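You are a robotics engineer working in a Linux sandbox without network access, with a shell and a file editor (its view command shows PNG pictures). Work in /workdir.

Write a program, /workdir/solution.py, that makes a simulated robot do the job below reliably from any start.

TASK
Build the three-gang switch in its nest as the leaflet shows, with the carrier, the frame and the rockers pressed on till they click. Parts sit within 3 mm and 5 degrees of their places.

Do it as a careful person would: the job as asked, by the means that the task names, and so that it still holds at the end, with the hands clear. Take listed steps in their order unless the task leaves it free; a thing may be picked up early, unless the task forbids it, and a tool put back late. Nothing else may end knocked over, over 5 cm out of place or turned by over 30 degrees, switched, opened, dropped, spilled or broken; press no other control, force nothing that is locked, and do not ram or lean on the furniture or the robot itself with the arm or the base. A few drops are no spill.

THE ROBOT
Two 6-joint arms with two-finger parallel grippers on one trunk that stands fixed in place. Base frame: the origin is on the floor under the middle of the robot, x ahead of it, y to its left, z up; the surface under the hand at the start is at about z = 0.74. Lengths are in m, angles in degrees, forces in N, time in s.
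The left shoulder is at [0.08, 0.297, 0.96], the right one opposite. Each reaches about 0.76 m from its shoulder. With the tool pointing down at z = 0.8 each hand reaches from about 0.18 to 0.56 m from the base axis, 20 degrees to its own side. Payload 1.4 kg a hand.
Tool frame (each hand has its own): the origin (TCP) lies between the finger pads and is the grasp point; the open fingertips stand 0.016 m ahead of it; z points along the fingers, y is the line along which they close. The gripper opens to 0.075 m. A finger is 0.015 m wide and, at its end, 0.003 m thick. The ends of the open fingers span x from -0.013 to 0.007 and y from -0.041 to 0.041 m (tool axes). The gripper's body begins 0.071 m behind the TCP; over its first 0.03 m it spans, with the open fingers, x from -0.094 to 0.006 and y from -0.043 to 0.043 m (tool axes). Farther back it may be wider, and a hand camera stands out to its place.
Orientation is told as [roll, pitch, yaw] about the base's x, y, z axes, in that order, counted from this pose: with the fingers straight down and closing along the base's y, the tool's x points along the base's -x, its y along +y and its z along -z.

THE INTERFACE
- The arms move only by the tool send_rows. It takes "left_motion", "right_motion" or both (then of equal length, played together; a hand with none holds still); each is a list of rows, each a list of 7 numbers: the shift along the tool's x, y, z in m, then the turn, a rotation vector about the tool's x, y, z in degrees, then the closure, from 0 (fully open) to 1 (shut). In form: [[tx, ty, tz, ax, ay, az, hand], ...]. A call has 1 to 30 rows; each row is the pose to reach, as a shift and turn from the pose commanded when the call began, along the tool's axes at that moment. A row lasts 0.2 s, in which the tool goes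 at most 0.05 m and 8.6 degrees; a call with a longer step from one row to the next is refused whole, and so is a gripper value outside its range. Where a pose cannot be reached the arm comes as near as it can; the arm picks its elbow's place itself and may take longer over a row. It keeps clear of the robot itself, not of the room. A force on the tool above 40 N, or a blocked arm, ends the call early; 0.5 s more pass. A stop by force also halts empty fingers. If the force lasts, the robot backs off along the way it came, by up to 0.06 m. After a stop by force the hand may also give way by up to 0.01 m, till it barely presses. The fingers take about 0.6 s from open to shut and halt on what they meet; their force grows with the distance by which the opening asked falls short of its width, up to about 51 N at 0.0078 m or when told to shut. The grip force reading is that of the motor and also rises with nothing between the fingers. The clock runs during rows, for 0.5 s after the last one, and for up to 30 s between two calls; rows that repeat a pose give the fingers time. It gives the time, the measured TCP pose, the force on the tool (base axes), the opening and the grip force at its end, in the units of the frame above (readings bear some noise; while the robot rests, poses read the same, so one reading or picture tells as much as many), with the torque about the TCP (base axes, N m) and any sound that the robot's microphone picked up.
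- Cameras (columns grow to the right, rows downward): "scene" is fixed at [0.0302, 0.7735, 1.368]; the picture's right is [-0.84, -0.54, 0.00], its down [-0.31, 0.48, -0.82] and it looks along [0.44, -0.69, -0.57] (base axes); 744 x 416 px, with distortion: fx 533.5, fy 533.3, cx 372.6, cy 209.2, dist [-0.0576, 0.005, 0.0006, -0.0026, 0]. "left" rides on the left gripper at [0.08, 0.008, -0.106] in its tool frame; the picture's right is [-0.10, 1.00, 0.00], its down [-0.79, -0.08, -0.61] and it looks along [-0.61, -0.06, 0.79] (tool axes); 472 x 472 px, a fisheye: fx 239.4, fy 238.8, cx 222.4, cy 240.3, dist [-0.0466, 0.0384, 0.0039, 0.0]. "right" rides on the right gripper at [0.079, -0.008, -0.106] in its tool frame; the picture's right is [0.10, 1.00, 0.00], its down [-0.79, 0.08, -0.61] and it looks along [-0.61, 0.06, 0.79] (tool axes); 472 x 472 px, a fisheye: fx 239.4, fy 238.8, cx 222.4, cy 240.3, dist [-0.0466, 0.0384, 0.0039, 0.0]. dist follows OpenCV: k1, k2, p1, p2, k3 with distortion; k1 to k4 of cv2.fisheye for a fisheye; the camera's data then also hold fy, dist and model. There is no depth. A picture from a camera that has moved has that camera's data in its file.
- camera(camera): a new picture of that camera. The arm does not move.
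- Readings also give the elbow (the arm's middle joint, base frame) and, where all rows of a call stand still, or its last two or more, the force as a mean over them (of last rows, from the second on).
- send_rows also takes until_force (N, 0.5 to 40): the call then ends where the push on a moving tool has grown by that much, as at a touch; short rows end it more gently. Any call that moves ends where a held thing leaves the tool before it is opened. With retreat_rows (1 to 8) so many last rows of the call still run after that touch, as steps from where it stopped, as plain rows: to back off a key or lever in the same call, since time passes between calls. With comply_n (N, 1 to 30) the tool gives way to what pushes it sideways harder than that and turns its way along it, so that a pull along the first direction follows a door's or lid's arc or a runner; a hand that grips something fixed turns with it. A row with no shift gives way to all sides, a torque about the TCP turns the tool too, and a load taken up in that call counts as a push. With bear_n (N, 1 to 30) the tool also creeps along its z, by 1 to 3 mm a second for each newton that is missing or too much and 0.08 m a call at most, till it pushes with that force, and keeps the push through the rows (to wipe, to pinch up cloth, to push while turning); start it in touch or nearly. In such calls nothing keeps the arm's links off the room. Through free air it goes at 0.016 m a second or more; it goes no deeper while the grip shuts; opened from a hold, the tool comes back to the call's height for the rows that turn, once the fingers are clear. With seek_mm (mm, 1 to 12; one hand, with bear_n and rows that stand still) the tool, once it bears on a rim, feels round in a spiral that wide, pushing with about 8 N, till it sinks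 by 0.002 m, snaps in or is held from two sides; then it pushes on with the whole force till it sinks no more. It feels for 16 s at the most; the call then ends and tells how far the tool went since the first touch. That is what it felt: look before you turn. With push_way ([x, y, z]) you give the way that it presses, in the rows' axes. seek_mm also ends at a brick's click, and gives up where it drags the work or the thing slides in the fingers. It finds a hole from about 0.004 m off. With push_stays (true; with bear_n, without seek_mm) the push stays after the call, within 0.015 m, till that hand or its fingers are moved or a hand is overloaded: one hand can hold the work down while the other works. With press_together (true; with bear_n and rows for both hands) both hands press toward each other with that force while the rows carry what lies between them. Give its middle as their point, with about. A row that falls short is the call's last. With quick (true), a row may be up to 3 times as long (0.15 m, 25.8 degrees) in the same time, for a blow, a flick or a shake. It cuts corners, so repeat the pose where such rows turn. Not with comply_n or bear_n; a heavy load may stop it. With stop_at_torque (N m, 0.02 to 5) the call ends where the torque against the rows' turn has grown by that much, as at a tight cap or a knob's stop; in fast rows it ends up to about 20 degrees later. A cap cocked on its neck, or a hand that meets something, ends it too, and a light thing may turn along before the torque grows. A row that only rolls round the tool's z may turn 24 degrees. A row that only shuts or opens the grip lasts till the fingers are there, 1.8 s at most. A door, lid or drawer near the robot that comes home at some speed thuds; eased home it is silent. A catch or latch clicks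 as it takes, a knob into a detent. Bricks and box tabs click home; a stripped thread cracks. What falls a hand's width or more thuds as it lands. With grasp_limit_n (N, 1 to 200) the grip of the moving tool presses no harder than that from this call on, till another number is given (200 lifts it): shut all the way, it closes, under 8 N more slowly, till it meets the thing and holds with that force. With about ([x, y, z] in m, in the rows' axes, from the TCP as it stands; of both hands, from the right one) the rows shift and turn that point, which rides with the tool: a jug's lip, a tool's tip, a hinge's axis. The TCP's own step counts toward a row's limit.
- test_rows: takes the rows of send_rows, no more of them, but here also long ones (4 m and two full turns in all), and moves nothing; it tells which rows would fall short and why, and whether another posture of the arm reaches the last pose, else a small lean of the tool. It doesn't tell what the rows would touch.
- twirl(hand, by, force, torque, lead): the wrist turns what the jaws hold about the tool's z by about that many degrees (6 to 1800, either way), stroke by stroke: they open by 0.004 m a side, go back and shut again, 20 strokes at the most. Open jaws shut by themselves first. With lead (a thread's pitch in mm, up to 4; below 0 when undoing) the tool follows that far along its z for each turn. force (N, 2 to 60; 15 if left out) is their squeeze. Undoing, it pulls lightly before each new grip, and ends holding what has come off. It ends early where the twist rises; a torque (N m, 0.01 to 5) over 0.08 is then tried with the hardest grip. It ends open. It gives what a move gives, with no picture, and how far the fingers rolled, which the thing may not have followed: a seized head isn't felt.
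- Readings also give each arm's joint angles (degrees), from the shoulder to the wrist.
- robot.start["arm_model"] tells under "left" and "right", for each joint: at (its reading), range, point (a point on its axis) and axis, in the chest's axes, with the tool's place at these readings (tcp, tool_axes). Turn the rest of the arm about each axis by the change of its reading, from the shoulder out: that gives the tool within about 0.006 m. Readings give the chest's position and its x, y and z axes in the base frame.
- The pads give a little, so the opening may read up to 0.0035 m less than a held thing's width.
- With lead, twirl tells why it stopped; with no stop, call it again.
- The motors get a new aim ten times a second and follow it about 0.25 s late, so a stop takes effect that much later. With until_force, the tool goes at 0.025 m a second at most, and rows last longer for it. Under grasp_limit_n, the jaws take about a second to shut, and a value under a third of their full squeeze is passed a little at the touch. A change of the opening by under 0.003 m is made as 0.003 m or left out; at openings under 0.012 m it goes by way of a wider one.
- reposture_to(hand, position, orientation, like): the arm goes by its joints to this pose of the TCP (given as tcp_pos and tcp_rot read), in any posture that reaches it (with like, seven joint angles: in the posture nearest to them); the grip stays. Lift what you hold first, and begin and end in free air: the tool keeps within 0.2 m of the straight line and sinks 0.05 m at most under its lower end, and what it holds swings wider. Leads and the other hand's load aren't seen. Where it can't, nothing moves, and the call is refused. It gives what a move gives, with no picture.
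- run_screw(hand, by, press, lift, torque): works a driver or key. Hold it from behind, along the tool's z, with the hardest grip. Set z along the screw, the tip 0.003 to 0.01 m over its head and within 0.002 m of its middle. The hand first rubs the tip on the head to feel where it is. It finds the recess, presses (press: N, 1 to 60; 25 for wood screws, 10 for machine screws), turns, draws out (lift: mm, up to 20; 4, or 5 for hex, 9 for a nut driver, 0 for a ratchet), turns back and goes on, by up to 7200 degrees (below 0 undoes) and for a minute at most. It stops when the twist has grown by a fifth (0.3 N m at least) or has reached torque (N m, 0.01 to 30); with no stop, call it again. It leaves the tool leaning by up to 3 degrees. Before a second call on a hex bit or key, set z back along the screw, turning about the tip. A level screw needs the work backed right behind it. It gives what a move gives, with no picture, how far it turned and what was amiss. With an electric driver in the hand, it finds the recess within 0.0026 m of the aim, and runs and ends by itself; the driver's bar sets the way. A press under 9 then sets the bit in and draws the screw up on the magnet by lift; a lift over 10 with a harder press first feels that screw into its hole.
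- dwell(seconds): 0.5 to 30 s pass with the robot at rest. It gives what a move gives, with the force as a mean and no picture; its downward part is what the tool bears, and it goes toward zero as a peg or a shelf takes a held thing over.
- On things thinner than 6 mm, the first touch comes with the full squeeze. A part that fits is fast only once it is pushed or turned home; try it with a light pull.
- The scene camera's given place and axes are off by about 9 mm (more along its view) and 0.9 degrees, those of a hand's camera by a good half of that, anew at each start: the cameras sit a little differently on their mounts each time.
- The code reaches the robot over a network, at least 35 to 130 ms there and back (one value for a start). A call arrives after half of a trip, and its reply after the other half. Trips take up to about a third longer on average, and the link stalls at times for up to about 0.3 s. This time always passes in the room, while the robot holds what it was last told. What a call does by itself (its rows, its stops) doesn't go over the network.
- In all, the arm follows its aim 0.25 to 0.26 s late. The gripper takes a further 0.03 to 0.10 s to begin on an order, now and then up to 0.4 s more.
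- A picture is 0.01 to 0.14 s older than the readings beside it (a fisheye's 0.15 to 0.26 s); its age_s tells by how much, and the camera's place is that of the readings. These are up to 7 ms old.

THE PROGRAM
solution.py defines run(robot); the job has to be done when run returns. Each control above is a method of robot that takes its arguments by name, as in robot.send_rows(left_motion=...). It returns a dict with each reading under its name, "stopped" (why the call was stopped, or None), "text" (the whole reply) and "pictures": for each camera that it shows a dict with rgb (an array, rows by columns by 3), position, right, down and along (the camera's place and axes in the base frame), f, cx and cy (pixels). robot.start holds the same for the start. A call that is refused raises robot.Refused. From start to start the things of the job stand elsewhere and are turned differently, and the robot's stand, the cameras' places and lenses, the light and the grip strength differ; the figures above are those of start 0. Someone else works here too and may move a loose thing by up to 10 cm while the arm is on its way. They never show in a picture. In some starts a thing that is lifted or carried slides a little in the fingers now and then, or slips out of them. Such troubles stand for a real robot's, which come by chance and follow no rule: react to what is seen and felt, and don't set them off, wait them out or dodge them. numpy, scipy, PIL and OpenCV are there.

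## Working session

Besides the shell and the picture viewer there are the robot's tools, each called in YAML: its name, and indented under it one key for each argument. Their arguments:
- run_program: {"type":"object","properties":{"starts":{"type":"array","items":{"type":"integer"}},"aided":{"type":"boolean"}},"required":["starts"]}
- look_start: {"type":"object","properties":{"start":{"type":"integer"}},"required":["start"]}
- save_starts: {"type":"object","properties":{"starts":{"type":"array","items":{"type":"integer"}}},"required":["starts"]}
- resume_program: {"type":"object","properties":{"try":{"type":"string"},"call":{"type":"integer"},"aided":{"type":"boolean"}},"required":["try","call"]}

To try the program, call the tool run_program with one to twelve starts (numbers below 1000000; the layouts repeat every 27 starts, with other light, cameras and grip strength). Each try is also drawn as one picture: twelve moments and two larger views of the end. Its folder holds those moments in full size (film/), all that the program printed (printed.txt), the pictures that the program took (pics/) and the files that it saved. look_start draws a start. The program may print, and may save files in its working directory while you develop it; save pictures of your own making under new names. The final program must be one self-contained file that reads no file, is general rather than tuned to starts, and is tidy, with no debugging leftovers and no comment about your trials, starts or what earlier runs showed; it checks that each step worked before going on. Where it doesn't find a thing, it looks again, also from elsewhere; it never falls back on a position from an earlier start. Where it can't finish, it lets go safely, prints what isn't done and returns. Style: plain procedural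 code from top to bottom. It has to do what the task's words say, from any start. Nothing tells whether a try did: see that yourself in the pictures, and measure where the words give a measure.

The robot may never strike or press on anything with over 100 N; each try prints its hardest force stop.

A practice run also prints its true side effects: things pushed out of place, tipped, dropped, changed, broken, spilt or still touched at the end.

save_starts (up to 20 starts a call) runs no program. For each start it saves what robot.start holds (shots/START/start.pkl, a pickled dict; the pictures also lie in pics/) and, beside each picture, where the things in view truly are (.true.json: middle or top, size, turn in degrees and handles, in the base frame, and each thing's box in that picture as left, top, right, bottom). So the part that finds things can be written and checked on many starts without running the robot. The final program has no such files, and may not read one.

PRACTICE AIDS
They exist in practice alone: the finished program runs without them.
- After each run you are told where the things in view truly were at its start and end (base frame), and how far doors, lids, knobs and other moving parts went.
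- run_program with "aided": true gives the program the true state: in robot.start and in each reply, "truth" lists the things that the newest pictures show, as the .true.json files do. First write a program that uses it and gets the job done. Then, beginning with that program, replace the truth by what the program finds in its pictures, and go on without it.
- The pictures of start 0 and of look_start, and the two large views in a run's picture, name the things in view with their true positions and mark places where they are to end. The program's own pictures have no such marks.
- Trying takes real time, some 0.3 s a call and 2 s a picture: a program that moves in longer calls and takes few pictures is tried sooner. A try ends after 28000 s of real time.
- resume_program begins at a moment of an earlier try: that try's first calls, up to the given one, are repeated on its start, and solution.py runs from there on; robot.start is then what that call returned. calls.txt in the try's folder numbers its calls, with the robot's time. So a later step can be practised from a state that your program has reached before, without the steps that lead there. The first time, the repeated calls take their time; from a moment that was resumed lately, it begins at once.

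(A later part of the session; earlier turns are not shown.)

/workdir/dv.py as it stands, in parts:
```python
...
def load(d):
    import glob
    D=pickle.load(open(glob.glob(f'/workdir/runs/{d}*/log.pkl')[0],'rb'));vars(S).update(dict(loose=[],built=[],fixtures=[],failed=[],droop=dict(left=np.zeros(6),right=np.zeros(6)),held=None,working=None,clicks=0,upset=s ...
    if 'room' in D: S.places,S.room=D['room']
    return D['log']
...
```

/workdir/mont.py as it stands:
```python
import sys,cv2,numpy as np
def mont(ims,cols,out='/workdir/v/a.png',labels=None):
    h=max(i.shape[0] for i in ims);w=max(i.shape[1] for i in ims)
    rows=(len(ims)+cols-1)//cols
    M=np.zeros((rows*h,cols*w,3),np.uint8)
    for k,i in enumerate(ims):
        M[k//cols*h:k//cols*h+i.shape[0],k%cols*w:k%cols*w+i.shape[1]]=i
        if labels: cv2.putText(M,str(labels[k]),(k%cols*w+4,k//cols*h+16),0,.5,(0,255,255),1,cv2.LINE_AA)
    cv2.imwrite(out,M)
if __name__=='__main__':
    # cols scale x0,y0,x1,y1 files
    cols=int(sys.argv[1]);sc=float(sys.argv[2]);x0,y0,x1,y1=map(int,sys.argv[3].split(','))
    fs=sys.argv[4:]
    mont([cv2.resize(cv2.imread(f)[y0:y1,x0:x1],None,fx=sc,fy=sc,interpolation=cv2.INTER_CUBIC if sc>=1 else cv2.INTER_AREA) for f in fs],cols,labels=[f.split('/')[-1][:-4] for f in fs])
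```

```bash
cd /workdir; grep -v offer runs/072_start600/notes.txt | grep -A24 "GONE" | cut -c1-200; echo; grep -v offer runs/072_start603/notes.txt| grep -A24 "GONE"  | cut -c1-200; cat runs/072_start60{0,3}/printed.txt
```

```text
379/124 GONE? terminal 1
408/138 SURVEY []
408/138 after [0.87, 0.85, 0.82, 0.51, 0.49, 0.54, 0.48] warm 0.79 [-0.1 0.2 0.2|-0.3 -0.2 0.0]
408/138 after [0.74, 0.75, 0.73, 0.69, 0.55, 0.54, 0.44] warm 0.90 [-0.0 0.1 0.5|-0.1 -0.0 0.2]
408/138 after [0.8, 0.8, 0.79, 0.68, 0.54, 0.55, 0.47] warm 0.87 [-0.1 -0.1 0.7|0.1 -0.2 0.5]
408/138 after [0.77, 0.76, 0.6, 0.49, 0.43, 0.43, 0.38, 0.74, 0.76, 0.58, 0.62, 0.44, 0.42, 0.43, 0.4, 0.4, 0.34, 0.39, 0.33, 0.35, 0.28, 0.38, 0.33, 0.34, 0.29, 0.34, 0.31] warm 0.89 [-0.1 -0.0 -0.3|
408/138 after [0.75, 0.74, 0.71, 0.62, 0.54, 0.48, 0.49] warm 0.87 [0.0 -0.1 0.2|0.2 0.1 -0.3]
408/138 after [0.85, 0.84, 0.8, 0.6, 0.49, 0.51, 0.48] warm 0.72 [-0.0 -0.0 0.0|-0.0 0.0 -0.3]
== done lamp0 call 408 t 966
413/140 rests [0.88, 0.45, 0.67, 0.76]
413/140 close terminal 0.84 [0.405, 0.141] up 1.0 [-0.003, 0.0, -0.0]
413/140 PLAN terminal 1 2.5 l sk0 way -90 tilt 9 tip [0.0, 2.3, 10.5] 
416/141 pre 0.95 [-1.3 2.3 -0.2|0.0 -0.0 -6.3]
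420/141 off [0.4, -0.9, 0.1] jump [-0.0, 0.2, 0.0] w -1.1
421/142 shut 0.70 [-0.1 0.1 -0.2|-0.0 0.0 0.0]
== held terminal1 call 422 t 1012
424/143 held 0.66 0.62 0.66 [-0.7 -0.0 1.2|-0.0 1.1 0.0] 
424/143 nest 0.67
427/144 nest 0.66
427/144 miss [-0.2 1.8 3.4|0.3 -0.0 -0.2]
429/144 gap +20
431/145 nest 0.67
433/146 nest 0.69
435/147 nest 0.69
435/147 after [0.87, 0.87, 0.81, 0.49, 0.49, 0.51, 0.4] warm 0.83 [-0.1 -0.1 0.2|0.3 -0.4 0.0]

476/163 GONE? terminal 1
505/177 SURVEY []
505/177 after [0.83, 0.81, 0.78, 0.48, 0.49, 0.53, 0.41] warm 0.72 [0.1 0.1 0.0|-0.2 0.0 0.0]
505/177 after [0.8, 0.81, 0.81, 0.72, 0.56, 0.54, 0.45] warm 0.92 [0.0 -0.2 0.8|0.1 0.0 -0.1]
505/177 after [0.79, 0.78, 0.76, 0.65, 0.54, 0.54, 0.46] warm 0.92 [0.1 -0.1 0.5|0.2 0.1 0.5]
505/177 after [0.76, 0.75, 0.58, 0.5, 0.41, 0.39, 0.37, 0.69, 0.72, 0.59, 0.62, 0.4, 0.41, 0.43, 0.38, 0.37, 0.35, 0.4, 0.31, 0.36, 0.3, 0.39, 0.32, 0.34, 0.28, 0.35, 0.3] warm 0.87 [-0.2 0.0 -0.4|0.0
505/177 after [0.68, 0.75, 0.72, 0.6, 0.54, 0.48, 0.5] warm 0.89 [0.0 -0.3 0.5|0.3 -0.1 -0.3]
505/177 after [0.86, 0.85, 0.83, 0.66, 0.5, 0.56, 0.47] warm 0.72 [-0.2 0.0 0.0|-0.1 -0.3 -0.2]
== done lamp0 call 505 t 1177
510/179 rests [0.82, 0.43, 0.51, 0.64]
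510/179 close terminal 0.78 [0.38, 0.12] up 1.0 [-0.0, 0.0, -0.0]
510/179 PLAN terminal 1 2.4 l sk0 way -90 tilt 9 tip [0.0, 2.3, 10.5] 
512/180 pre 0.79 [-0.6 0.7 0.1|-0.0 0.1 2.8]
515/180 settle 1 [-0.7, -0.5, 0.3] spare 164.6 t 1220
516/180 settle 1 [-0.4, -0.6, 0.4] spare 164.6 t 1221
517/180 off [-0.4, -0.6, 0.4] jump [-0.3, 0.2, 0.2] w -1.1
518/181 shut 0.62 [-1.3 -0.0 -0.0|0.0 0.0 -0.0]
== held terminal1 call 519 t 1224
522/182 held 0.68 0.73 0.75 [0.8 0.1 -1.2|0.0 0.8 -0.0] 
522/182 nest 0.72
525/183 nest 0.70
525/183 miss [-0.1 0.9 2.8|0.5 0.1 -0.2]
527/183 gap +20
529/184 nest 0.73
531/185 nest 0.74
2.6 l sk0 way 180 tilt 15 tip [-2.7, 0.0, 12.0] 
  bias 5.6 42 [0.535, 0.08, 0.765] t3 y-90 [1.5 1.2 2.4|0.9 -3.7 -0.2]
    see 45 [0.535, 0.08, 0.763] t0 y-90 [0.2 0.0 -0.0|0.1 -0.0 0.0]
  home True
    housing 45 [-0.2 -0.6 0.0|0.1 -0.0 -0.2]
  bias 5.7 48 [0.536, 0.083, 0.767] t4 y-90 [3.0 -0.1 2.7|0.5 -3.0 -0.3]
    see 51 [0.535, 0.083, 0.767] t4 y-90 [-0.9 -0.0 2.0|0.2 2.1 0.1]
    see 55 [0.535, 0.08, 0.763] t0 y-90 [0.1 -0.3 -0.2|0.6 -0.1 0.0]
  home True
    housing 55 [-0.4 -0.8 0.1|-0.0 0.0 -0.1]
  bias 6.7 58 [0.535, 0.081, 0.763] t2 y-90 [1.6 1.6 0.5|-0.6 -3.6 -0.3]
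    see 61 [0.535, 0.081, 0.763] t0 y-90 [-0.4 -0.3 -0.1|0.5 -0.1 -0.0]
  home True
    housing 61 [-0.4 -0.8 0.1|-0.2 -0.1 0.0]
steal ('terminal', 1) 6.3 l sk0 way 90 tilt 3 tip [-0.0, -4.7, 12.0] -> [0.4, 0.14] -60 up 1.0
The switch is built.
2.6 l sk0 way 0 tilt 15 tip [2.7, 0.0, 12.0] 
  bias 5.0 42 [0.536, 0.13, 0.766] t0 y-90 [2.0 0.0 3.5|-0.2 -3.9 0.1]
    see 45 [0.536, 0.13, 0.763] t0 y-90 [-0.2 -0.1 0.2|0.3 -0.2 0.3]
  home True
    housing 45 [0.3 0.0 0.1|-0.0 -0.0 0.1]
  bias 6.4 48 [0.536, 0.13, 0.763] t0 y-90 [2.6 -0.5 -1.7|-1.4 -3.2 -0.3]
    see 51 [0.536, 0.13, 0.763] t0 y-90 [0.0 -0.1 -0.1|0.1 -0.2 0.1]
  home True
    housing 51 [0.3 -0.5 0.1|-0.1 -0.1 0.1]
  bias 6.9 54 [0.537, 0.125, 0.769] t5 y-89 [1.5 0.0 -0.7|1.9 0.5 -1.3]
    see 57 [0.536, 0.125, 0.768] t5 y-88 [0.0 -0.3 1.2|0.8 0.8 0.2]
  home True
    housing 57 [6.4 1.0 4.5|2.7 -3.8 1.4]
    housing 65 [-0.3 -0.8 0.1|-0.2 -0.2 -0.0]
steal ('terminal', 1) 6.0 l sk0 way 90 tilt -0 tip [-0.0, -2.3, 12.0] -> [0.38, 0.12] 180 up 1.0
The switch is built.
```

```bash
cd /workdir; python build.py; cp final.py solution.py; python -c "print([(s,s%27) for s in range(608,628)])"
```

```text
undefined set()
2407 lines; longest 138
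[(608, 14), (609, 15), (610, 16), (611, 17), (612, 18), (613, 19), (614, 20), (615, 21), (616, 22), (617, 23), (618, 24), (619, 25), (620, 26), (621, 0), (622, 1), (623, 2), (624, 3), (625, 4), (626, 5), (627, 6)]
```

run_program:
  starts: [608,609,610,611,612,613,614,615]

```text
start 608: the program ran to its end; ended at 1732 s after 679 calls; force stops 0; side effects: none; picture: runs/073_start608/film.png
truly, at the start (base frame, m): common bar middle [0.354, 0.291, 0.749], turned 168.0 degrees; neon lamp block middle [0.562, 0.252, 0.749], turned 12.0 degrees; screw terminal middle [0.62, 0.284, 0.749], turned 158.0 degrees; seesaw contact middle [0.448, 0.173, 0.749], turned 164.0 degrees; plunger toggle middle [0.52, -0.187, 0.753], turned 141.0 degrees; screw terminal middle [0.344, 0.134, 0.749], turned 70.0 degrees; seesaw contact middle [0.397, 0.057, 0.749], turned 3.0 degrees; plunger toggle middle [0.479, -0.052, 0.753], turned -18.0 degrees; screw terminal middle [0.578, 0.302, 0.749], turned 169.0 degrees; seesaw contact middle [0.39, 0.191, 0.749], turned 156.0 degrees; plunger toggle middle [0.49, -0.098, 0.753], turned -20.0 degrees; toggle carrier middle [0.636, 0.188, 0.749], turned -113.0 degrees; gold frame middle [0.59, -0.375, 0.758], turned 7.0 degrees; white rocker middle [0.528, 0.193, 0.746], turned 81.0 degrees; white rocker middle [0.36, -0.102, 0.746], turned -89.0 degrees; white rocker middle [0.672, 0.036, 0.746], turned 30.0 degrees
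truly, at the end (base frame, m): toggle carrier middle [0.518, 0.03, 0.769], turned -90.0 degrees; gold frame middle [0.518, 0.03, 0.779], turned 90.0 degrees; white rocker middle [0.518, 0.0, 0.786], turned 90.0 degrees; white rocker middle [0.518, 0.03, 0.786], turned -89.0 degrees; white rocker middle [0.517, 0.06, 0.786], turned -89.0 degrees; frame rest middle [0.584, -0.341, 0.747], turned -79.0 degrees
The switch is built.

start 609: the program ran to its end; ended at 1696 s after 690 calls; force stops 0; side effects: none; picture: runs/073_start609/film.png
truly, at the start (base frame, m): common bar middle [0.656, 0.132, 0.749], turned -96.0 degrees; neon lamp block middle [0.543, 0.126, 0.749], turned -83.0 degrees; screw terminal middle [0.597, 0.176, 0.749], turned 84.0 degrees; seesaw contact middle [0.48, 0.215, 0.749], turned 30.0 degrees; plunger toggle middle [0.333, -0.069, 0.753], turned -160.0 degrees; screw terminal middle [0.398, -0.021, 0.749], turned -176.0 degrees; seesaw contact middle [0.519, 0.193, 0.749], turned 65.0 degrees; plunger toggle middle [0.655, -0.375, 0.753], turned 154.0 degrees; screw terminal middle [0.497, 0.099, 0.749], turned -45.0 degrees; seesaw contact middle [0.415, 0.268, 0.749], turned 10.0 degrees; plunger toggle middle [0.518, -0.164, 0.753], turned -106.0 degrees; toggle carrier middle [0.433, 0.382, 0.749], turned -159.0 degrees; gold frame middle [0.331, -0.343, 0.752], turned -172.0 degrees; white rocker middle [0.447, -0.002, 0.746], turned 99.0 degrees; white rocker middle [0.532, -0.24, 0.746], turned -129.0 degrees; white rocker middle [0.612, -0.05, 0.746], turned 59.0 degrees
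truly, at the end (base frame, m): plunger toggle middle [0.518, -0.02, 0.773], turned -90.0 degrees; plunger toggle middle [0.518, -0.05, 0.773], turned -91.0 degrees; toggle carrier middle [0.518, -0.02, 0.769], turned 90.0 degrees; gold frame middle [0.518, -0.02, 0.779], turned -90.0 degrees; white rocker middle [0.518, -0.05, 0.786], turned 89.0 degrees; white rocker middle [0.518, -0.02, 0.786], turned -90.0 degrees; white rocker middle [0.518, 0.01, 0.786], turned 90.0 degrees; frame rest middle [0.445, -0.361, 0.747], turned -69.0 degrees; toggle holder middle [0.618, -0.22, 0.751], turned -90.0 degrees
The switch is built.

start 610: the program ran to its end; ended at 1539 s after 616 calls; force stops 0; side effects: none; picture: runs/073_start610/film.png
truly, at the start (base frame, m): common bar middle [0.445, 0.138, 0.749], turned 56.0 degrees; neon lamp block middle [0.321, 0.218, 0.749], turned -42.0 degrees; screw terminal middle [0.44, 0.288, 0.749], turned -30.0 degrees; seesaw contact middle [0.617, 0.428, 0.749], turned -34.0 degrees; plunger toggle middle [0.349, 0.122, 0.753], turned 29.0 degrees; screw terminal middle [0.603, 0.118, 0.749], turned -48.0 degrees; seesaw contact middle [0.553, 0.297, 0.749], turned -115.0 degrees; plunger toggle middle [0.657, 0.203, 0.753], turned 150.0 degrees; screw terminal middle [0.368, 0.16, 0.749], turned 52.0 degrees; seesaw contact middle [0.568, 0.24, 0.749], turned -81.0 degrees; plunger toggle middle [0.736, -0.243, 0.753], turned -90.0 degrees; toggle carrier middle [0.317, 0.306, 0.749], turned -109.0 degrees; gold frame middle [0.35, -0.098, 0.744], turned 152.0 degrees; white rocker middle [0.54, -0.157, 0.746], turned -177.0 degrees; white rocker middle [0.521, -0.051, 0.746], turned -115.0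 degrees; white rocker middle [0.617, 0.074, 0.746], turned -107.0 degrees
truly, at the end (base frame, m): toggle carrier middle [0.518, 0.08, 0.769], turned 90.0 degrees; gold frame middle [0.518, 0.08, 0.779], turned 90.0 degrees; white rocker middle [0.518, 0.08, 0.786], turned 90.0 degrees; white rocker middle [0.518, 0.05, 0.786], turned -89.0 degrees; white rocker middle [0.518, 0.11, 0.786], turned -90.0 degrees; frame rest middle [0.508, -0.27, 0.747], turned -90.0 degrees
The switch is built.

start 611: the program ran to its end; ended at 1858 s after 713 calls; force stops 0; side effects: none; picture: runs/073_start611/film.png
truly, at the start (base frame, m): common bar middle [0.318, 0.225, 0.749], turned 81.0 degrees; neon lamp block middle [0.592, 0.337, 0.749], turned -81.0 degrees; screw terminal middle [0.58, 0.241, 0.749], turned 105.0 degrees; seesaw contact middle [0.568, -0.196, 0.749], turned -85.0 degrees; plunger toggle middle [0.693, -0.197, 0.753], turned 62.0 degrees; screw terminal middle [0.422, 0.252, 0.749], turned 66.0 degrees; seesaw contact middle [0.538, 0.292, 0.749], turned 73.0 degrees; plunger toggle middle [0.515, -0.221, 0.753], turned -118.0 degrees; screw terminal middle [0.714, -0.1, 0.749], turned -89.0 degrees; seesaw contact middle [0.413, 0.114, 0.749], turned 37.0 degrees; plunger toggle middle [0.676, -0.397, 0.753], turned 23.0 degrees; toggle carrier middle [0.529, 0.175, 0.749], turned -170.0 degrees; gold frame middle [0.47, -0.311, 0.744], turned 8.0 degrees; white rocker middle [0.349, -0.198, 0.746], turned -159.0 degrees; white rocker middle [0.446, 0.048, 0.746], turned 126.0 degrees; white rocker middle [0.409, -0.459, 0.746], turned -93.0 degrees
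truly, at the end (base frame, m): neon lamp block middle [0.517, -0.114, 0.763], turned 90.0 degrees; plunger toggle middle [0.518, -0.04, 0.773], turned -91.0 degrees; seesaw contact middle [0.518, -0.1, 0.763], turned 90.0 degrees; plunger toggle middle [0.518, -0.07, 0.773], turned -91.0 degrees; seesaw contact middle [0.518, -0.07, 0.763], turned 90.0 degrees; plunger toggle middle [0.518, -0.1, 0.773], turned 89.0 degrees; toggle carrier middle [0.518, -0.07, 0.769], turned 90.0 degrees; gold frame middle [0.518, -0.07, 0.779], turned 90.0 degrees; white rocker middle [0.518, -0.07, 0.786], turned -91.0 degrees; white rocker middle [0.518, -0.04, 0.786], turned 89.0 degrees; white rocker middle [0.517, -0.1, 0.786], turned 89.0 degrees; frame rest middle [0.508, -0.42, 0.747], turned -90.0 degrees; toggle holder middle [0.618, -0.27, 0.751], turned -90.0 degrees
The switch is built.

start 612: the program ran to its end; ended at 1634 s after 640 calls; force stops 0; side effects: none; picture: runs/073_start612/film.png
truly, at the start (base frame, m): common bar middle [0.498, 0.199, 0.749], turned 39.0 degrees; neon lamp block middle [0.425, 0.092, 0.749], turned -15.0 degrees; screw terminal middle [0.488, 0.373, 0.749], turned 169.0 degrees; seesaw contact middle [0.352, -0.023, 0.749], turned 143.0 degrees; plunger toggle middle [0.65, -0.013, 0.753], turned 17.0 degrees; screw terminal middle [0.541, 0.411, 0.749], turned -100.0 degrees; seesaw contact middle [0.613, 0.186, 0.749], turned -31.0 degrees; plunger toggle middle [0.387, -0.088, 0.753], turned -50.0 degrees; screw terminal middle [0.588, -0.064, 0.749], turned -15.0 degrees; seesaw contact middle [0.439, 0.272, 0.749], turned 119.0 degrees; plunger toggle middle [0.625, -0.279, 0.753], turned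 -160.0 degrees; toggle carrier middle [0.399, 0.18, 0.749], turned -85.0 degrees; gold frame middle [0.512, -0.213, 0.744], turned -140.0 degrees; white rocker middle [0.376, 0.021, 0.746], turned -89.0 degrees; white rocker middle [0.739, -0.214, 0.746], turned -38.0 degrees; white rocker middle [0.531, -0.107, 0.746], turned 128.0 degrees
truly, at the end (base frame, m): toggle carrier middle [0.518, 0.03, 0.769], turned -89.0 degrees; gold frame middle [0.518, 0.03, 0.779], turned -89.0 degrees; white rocker middle [0.518, 0.03, 0.786], turned -89.0 degrees; white rocker middle [0.518, 0.06, 0.786], turned -89.0 degrees; white rocker middle [0.518, 0.0, 0.786], turned -90.0 degrees; frame rest middle [0.508, -0.32, 0.747], turned -90.0 degrees
The switch is built.

start 613: the program ran to its end; ended at 1909 s after 758 calls; force stops 0; side effects: none; picture: runs/073_start613/film.png
truly, at the start (base frame, m): common bar middle [0.659, 0.071, 0.749], turned -78.0 degrees; neon lamp block middle [0.606, 0.122, 0.749], turned 33.0 degrees; screw terminal middle [0.465, -0.131, 0.749], turned 147.0 degrees; seesaw contact middle [0.537, 0.248, 0.749], turned -29.0 degrees; plunger toggle middle [0.707, 0.093, 0.753], turned -107.0 degrees; screw terminal middle [0.596, 0.254, 0.749], turned 66.0 degrees; seesaw contact middle [0.504, 0.427, 0.749], turned -10.0 degrees; plunger toggle middle [0.341, -0.072, 0.753], turned -12.0 degrees; screw terminal middle [0.622, 0.046, 0.749], turned -61.0 degrees; seesaw contact middle [0.491, 0.135, 0.749], turned 127.0 degrees; plunger toggle middle [0.683, -0.09, 0.753], turned -44.0 degrees; toggle carrier middle [0.357, 0.131, 0.749], turned -5.0 degrees; gold frame middle [0.438, -0.347, 0.753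], turned 54.0 degrees; white rocker middle [0.39, -0.033, 0.746], turned 176.0 degrees; white rocker middle [0.697, -0.009, 0.746], turned -155.0 degrees; white rocker middle [0.483, -0.21, 0.746], turned 89.0 degrees
truly, at the end (base frame, m): toggle carrier middle [0.518, 0.03, 0.769], turned -90.0 degrees; gold frame middle [0.518, 0.03, 0.779], turned 90.0 degrees; white rocker middle [0.518, 0.03, 0.786], turned 91.0 degrees; white rocker middle [0.518, 0.06, 0.786], turned 92.0 degrees; white rocker middle [0.518, 0.0, 0.786], turned 89.0 degrees; frame rest middle [0.508, -0.32, 0.747], turned -90.0 degrees
The switch is built.

start 614: the program ran to its end; ended at 1750 s after 671 calls; force stops 0; side effects: none; picture: runs/073_start614/film.png
truly, at the start (base frame, m): common bar middle [0.506, 0.239, 0.749], turned -45.0 degrees; neon lamp block middle [0.37, 0.074, 0.749], turned -100.0 degrees; screw terminal middle [0.401, 0.039, 0.749], turned 113.0 degrees; seesaw contact middle [0.436, 0.034, 0.749], turned 11.0 degrees; plunger toggle middle [0.708, -0.011, 0.753], turned -33.0 degrees; screw terminal middle [0.581, 0.116, 0.749], turned -122.0 degrees; seesaw contact middle [0.647, 0.107, 0.749], turned 63.0 degrees; plunger toggle middle [0.618, -0.018, 0.753], turned -33.0 degrees; screw terminal middle [0.498, 0.331, 0.749], turned 115.0 degrees; seesaw contact middle [0.459, 0.128, 0.749], turned 101.0 degrees; plunger toggle middle [0.712, -0.327, 0.753], turned -8.0 degrees; toggle carrier middle [0.54, 0.447, 0.749], turned 165.0 degrees; gold frame middle [0.341, -0.294, 0.744], turned -164.0 degrees; white rocker middle [0.272, -0.09, 0.746], turned -179.0 degrees; white rocker middle [0.367, -0.03, 0.746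], turned 165.0 degrees; white rocker middle [0.523, -0.139, 0.746], turned -177.0 degrees
truly, at the end (base frame, m): toggle carrier middle [0.517, 0.031, 0.769], turned 90.0 degrees; gold frame middle [0.517, 0.031, 0.779], turned -90.0 degrees; white rocker middle [0.517, 0.031, 0.786], turned -90.0 degrees; white rocker middle [0.517, 0.001, 0.786], turned 91.0 degrees; white rocker middle [0.517, 0.061, 0.786], turned -90.0 degrees; frame rest middle [0.508, -0.32, 0.747], turned -90.0 degrees
The switch is built.

start 615: the program ran to its end; ended at 1644 s after 669 calls; force stops 0; side effects: none; picture: runs/073_start615/film.png
truly, at the start (base frame, m): common bar middle [0.449, 0.323, 0.749], turned -167.0 degrees; neon lamp block middle [0.643, 0.006, 0.749], turned -63.0 degrees; screw terminal middle [0.453, 0.1, 0.749], turned 137.0 degrees; seesaw contact middle [0.543, -0.217, 0.749], turned 173.0 degrees; plunger toggle middle [0.692, 0.041, 0.753], turned 85.0 degrees; screw terminal middle [0.468, 0.177, 0.749], turned 85.0 degrees; seesaw contact middle [0.368, 0.033, 0.749], turned -168.0 degrees; plunger toggle middle [0.392, -0.119, 0.753], turned 74.0 degrees; screw terminal middle [0.546, -0.182, 0.749], turned -12.0 degrees; seesaw contact middle [0.517, 0.062, 0.749], turned 108.0 degrees; plunger toggle middle [0.554, -0.552, 0.753], turned 65.0 degrees; toggle carrier middle [0.666, 0.254, 0.749], turned -121.0 degrees; gold frame middle [0.348, -0.409, 0.744], turned 97.0 degrees; white rocker middle [0.682, -0.22, 0.746], turned 81.0 degrees; white rocker middle [0.457, -0.338, 0.746], turned 48.0 degrees; white rocker middle [0.527, -0.333, 0.746], turned -117.0 degrees
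truly, at the end (base frame, m): neon lamp block middle [0.518, -0.114, 0.763], turned 90.0 degrees; seesaw contact middle [0.518, -0.1, 0.763], turned 90.0 degrees; plunger toggle middle [0.518, -0.04, 0.773], turned 90.0 degrees; seesaw contact middle [0.517, -0.07, 0.763], turned 90.0 degrees; plunger toggle middle [0.518, -0.07, 0.773], turned 89.0 degrees; plunger toggle middle [0.518, -0.1, 0.773], turned 89.0 degrees; toggle carrier middle [0.518, -0.07, 0.769], turned 90.0 degrees; gold frame middle [0.518, -0.07, 0.779], turned -90.0 degrees; white rocker middle [0.517, -0.04, 0.786], turned 90.0 degrees; white rocker middle [0.518, -0.07, 0.786], turned 89.0 degrees; white rocker middle [0.518, -0.1, 0.786], turned -91.0 degrees; frame rest middle [0.508, -0.42, 0.747], turned -90.0 degrees; toggle holder middle [0.618, -0.27, 0.751], turned -90.0 degrees
The switch is built.
```

```bash
cd /workdir; cmp final.py solution.py && cmp final.py bak/final_072.py && echo same; cat chk.py; ls runs/073_start608 | head; python chk.py 608,0.518,0.03 609,0.518,-0.02 610,0.518,0.08 611,0.518,-0.07
```

```text
same
"""close views of the nest from an unaided run: last before the carrier, last before the frame, last of all"""
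import sys,os,glob,json,numpy as np,cv2
from lib2 import *
from mont import mont
ims=[];labels=[];num=lambda f:int(f.split('/')[-1].split('_')[0])
for spec in sys.argv[1:]:
    run,x,y=spec.split(',');nest=np.array([float(x),float(y),0.764]);d=glob.glob(f'runs/*start{run}')[-1];d=sorted(glob.glob(f'runs/*start{run}'))[-1];views=[]
    for f in sorted(glob.glob(d+'/pics/*_[lr]*.json'),key=num):
        p=json.load(open(f))
        if 'position' not in p: continue
        T=given_pose(p);v=apply(inv(T),nest);u=project(p,v)
        if abs(norm(v)-.18)<.03 and 60<u[1]<190 and abs(u[0]-p['cx'])<75:
            im=cv2.imread(f[:-4]+'png');u=u.astype(int);c=im[max(u[1]-95,0):u[1]+95,u[0]-105:u[0]+105]
            views.append((num(f),cv2.resize(c,(210,190)),T[:3,0]))
    pairs=[(a,b) for a,b in zip(views,views[1:]) if 2<=b[0]-a[0]<=5 and abs(a[2][1])>.9 and abs(b[2][0])>.85]
    def shares(c):
        c=cv2.GaussianBlur(c,(0,0),1.5).astype(np.float32)[...,::-1];mat=np.median(np.vstack([c[:8].reshape(-1,3),c[-8:].reshape(-1,3)]),0)
        red,blue,light=chroma(c*MAT/mat);k=np.ones((7,7))
        cream=cv2.morphologyEx(np.uint8((light>.3)&(blue<-.05)&(blue>-.28)&(abs(red)<.12)),cv2.MORPH_OPEN,k)
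        gold=cv2.morphologyEx(np.uint8((light>0)&(blue<-.3)&(red>0)),cv2.MORPH_OPEN,k)
        return cream.mean(),gold.mean()
    sh=np.array([shares(a[1]) for a,b in pairs])
    k=np.argmax(sh[:,0]>.1);m=k+np.argmax(sh[k:,1]>.06)
    print(run,len(pairs),k,m,[a[0] for a,b in pairs])
    chosen=[a for a,b in pairs] if os.environ.get('ALL') else (pairs[k-1][0],pairs[k-1][1],pairs[m-1][0],pairs[-1][0])
    for c in chosen:
        z=1 if os.environ.get('ALL') else 1.5
        ims.append(cv2.resize((255*(c[1]/255.)**.8).astype(np.uint8),None,fx=z,fy=z,interpolation=cv2.INTER_CUBIC));labels.append(f'{run} {c[0]}')
mont(ims,8 if os.environ.get('ALL') else 4,labels=labels)
calls.txt
film
film.png
pics
printed.txt
solution.py
608 23 11 16 [88, 105, 135, 165, 199, 237, 266, 310, 341, 368, 397, 448, 465, 493, 520, 547, 575, 594, 649, 663, 690, 721, 736]
609 22 9 15 [105, 165, 192, 220, 254, 285, 312, 345, 371, 399, 418, 448, 476, 488, 581, 607, 623, 658, 675, 708, 723, 748]
610 22 9 14 [105, 139, 171, 197, 225, 258, 284, 309, 335, 365, 381, 408, 438, 464, 498, 514, 549, 564, 589, 605, 658, 672]
611 22 10 14 [39, 105, 152, 178, 220, 253, 305, 334, 364, 419, 447, 558, 587, 611, 637, 653, 678, 692, 718, 734, 760, 773]
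```

View /workdir/v/a.png

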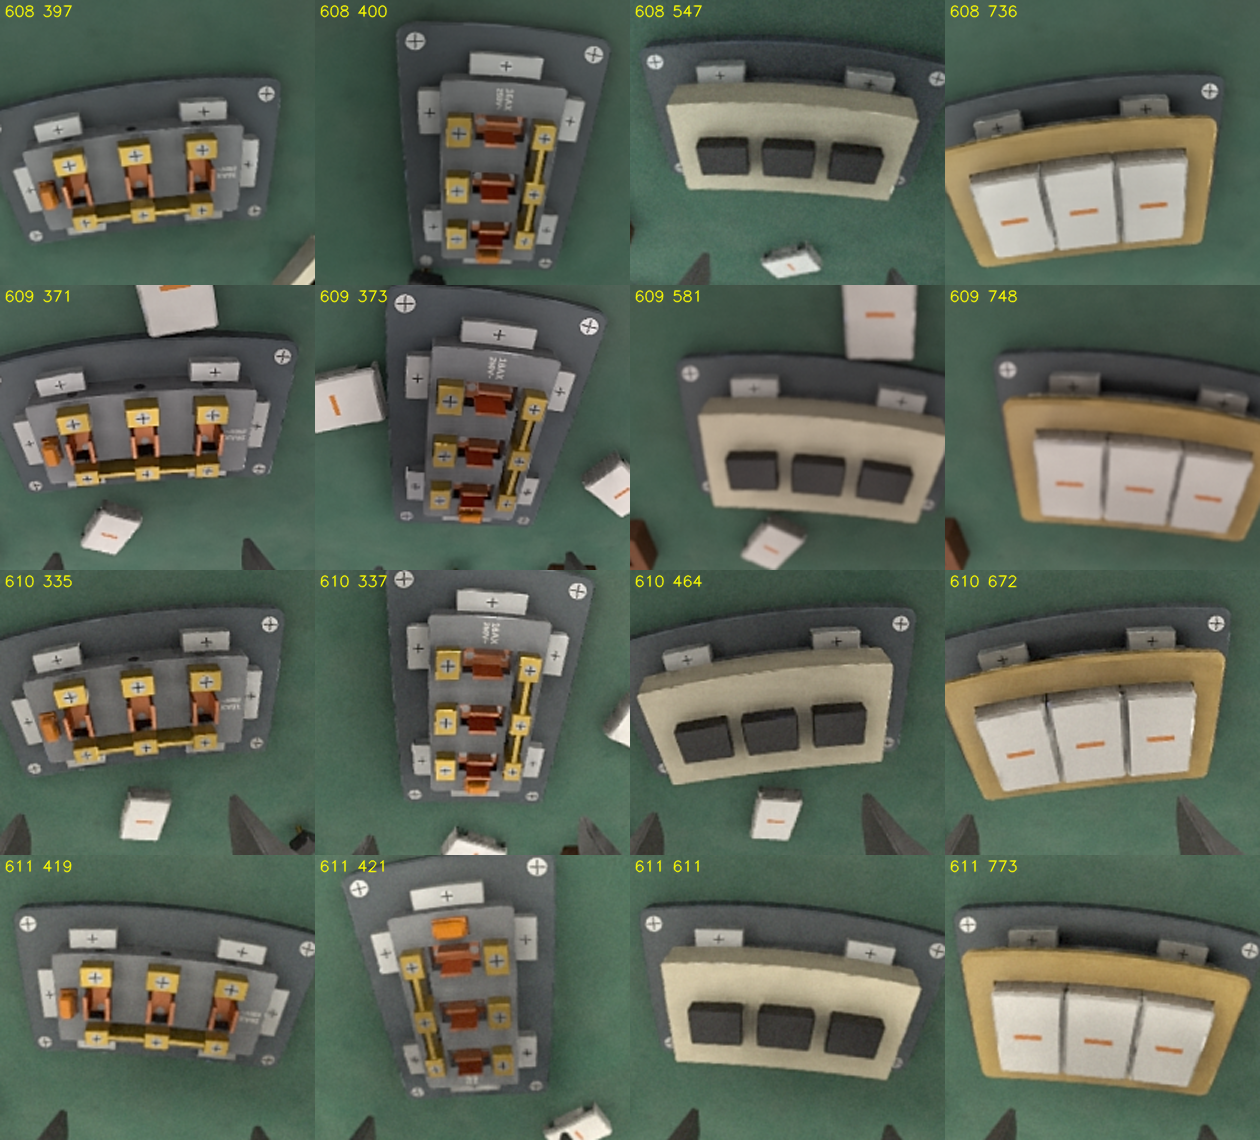

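```bash
cd /workdir; python chk.py 612,0.518,0.03 613,0.518,0.03 614,0.517,0.031 615,0.518,-0.07
```

```text
612 21 9 14 [105, 136, 167, 196, 223, 259, 288, 317, 353, 382, 398, 436, 477, 509, 537, 554, 605, 621, 648, 662, 697]
613 23 10 15 [88, 105, 167, 198, 226, 258, 314, 345, 377, 405, 433, 448, 477, 582, 611, 641, 660, 719, 734, 761, 776, 805, 818]
614 22 9 14 [105, 138, 170, 197, 226, 256, 284, 312, 343, 370, 387, 483, 514, 549, 578, 595, 625, 643, 673, 687, 716, 729]
615 26 10 18 [39, 105, 165, 193, 223, 249, 277, 306, 336, 393, 435, 439, 444, 449, 466, 498, 530, 555, 584, 599, 628, 643, 668, 684, 712, 727]
```

View /workdir/v/a.png

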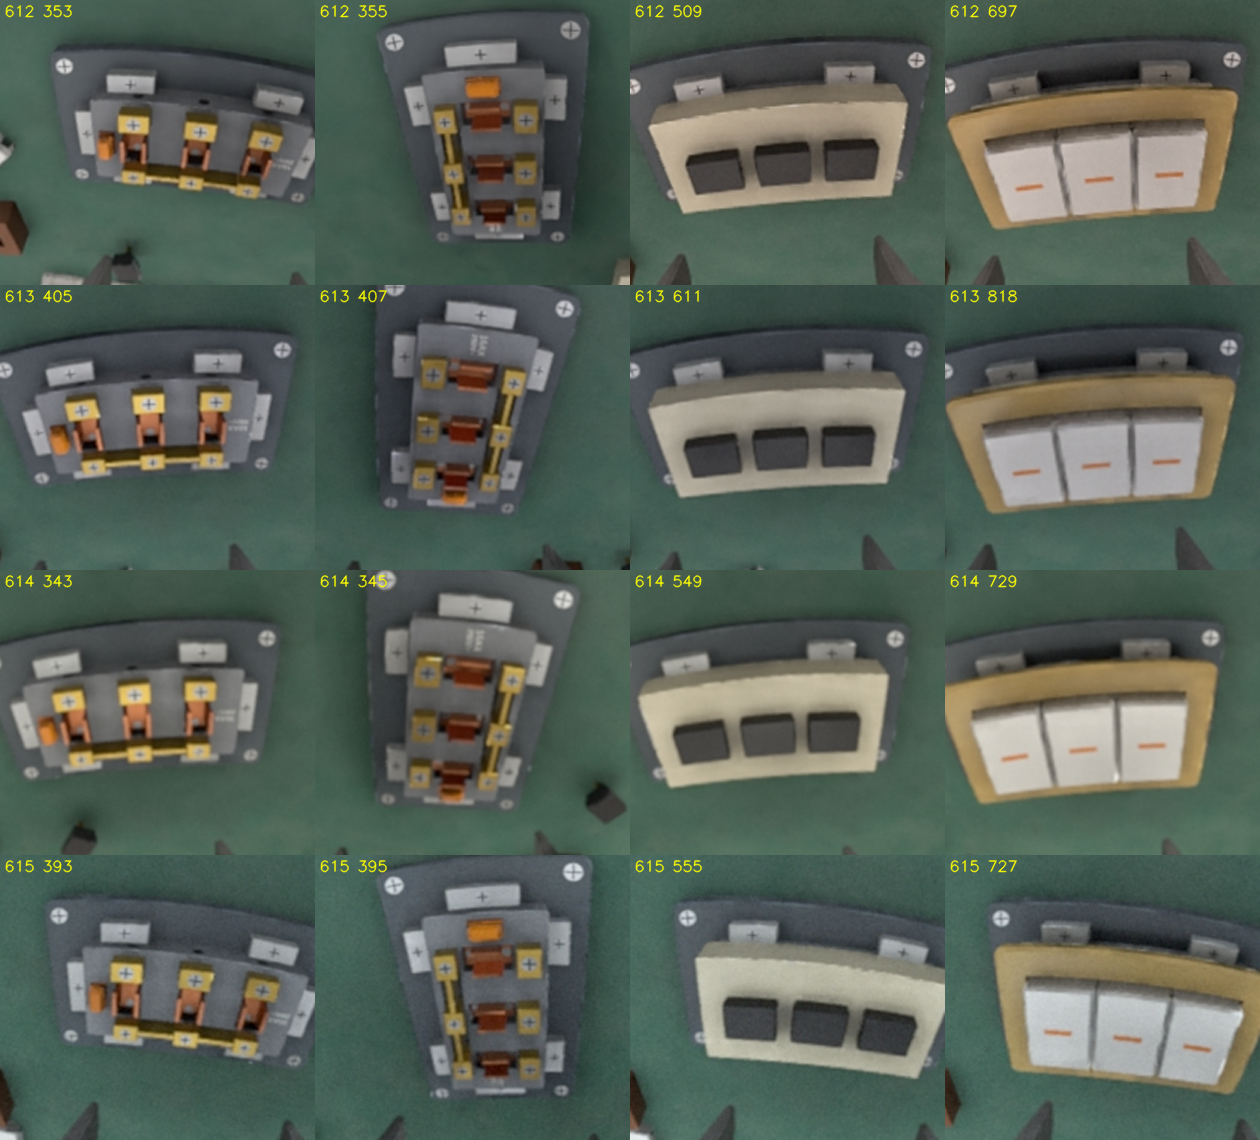

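```bash
cd /workdir; grep -l "frame rest" shots/14/pics/*.true.json shots/15/pics/*.true.json; python - <<'E'
import json,glob
for s in (14,15):
    for f in glob.glob(f'shots/{s}/**/*.true.json',recursive=True):
        d=json.load(open(f)); d=d if isinstance(d,list) else d.get('things',d)
        print(s,f,[(t['name'],t.get('centre'),t.get('yaw')) for t in d if 'rest' in t['name']])
E
```

```text
14 shots/14/pics/000_scene.true.json []
14 shots/14/pics/000_right.true.json []
14 shots/14/pics/000_left.true.json []
15 shots/15/pics/000_scene.true.json []
15 shots/15/pics/000_right.true.json []
15 shots/15/pics/000_left.true.json []
```

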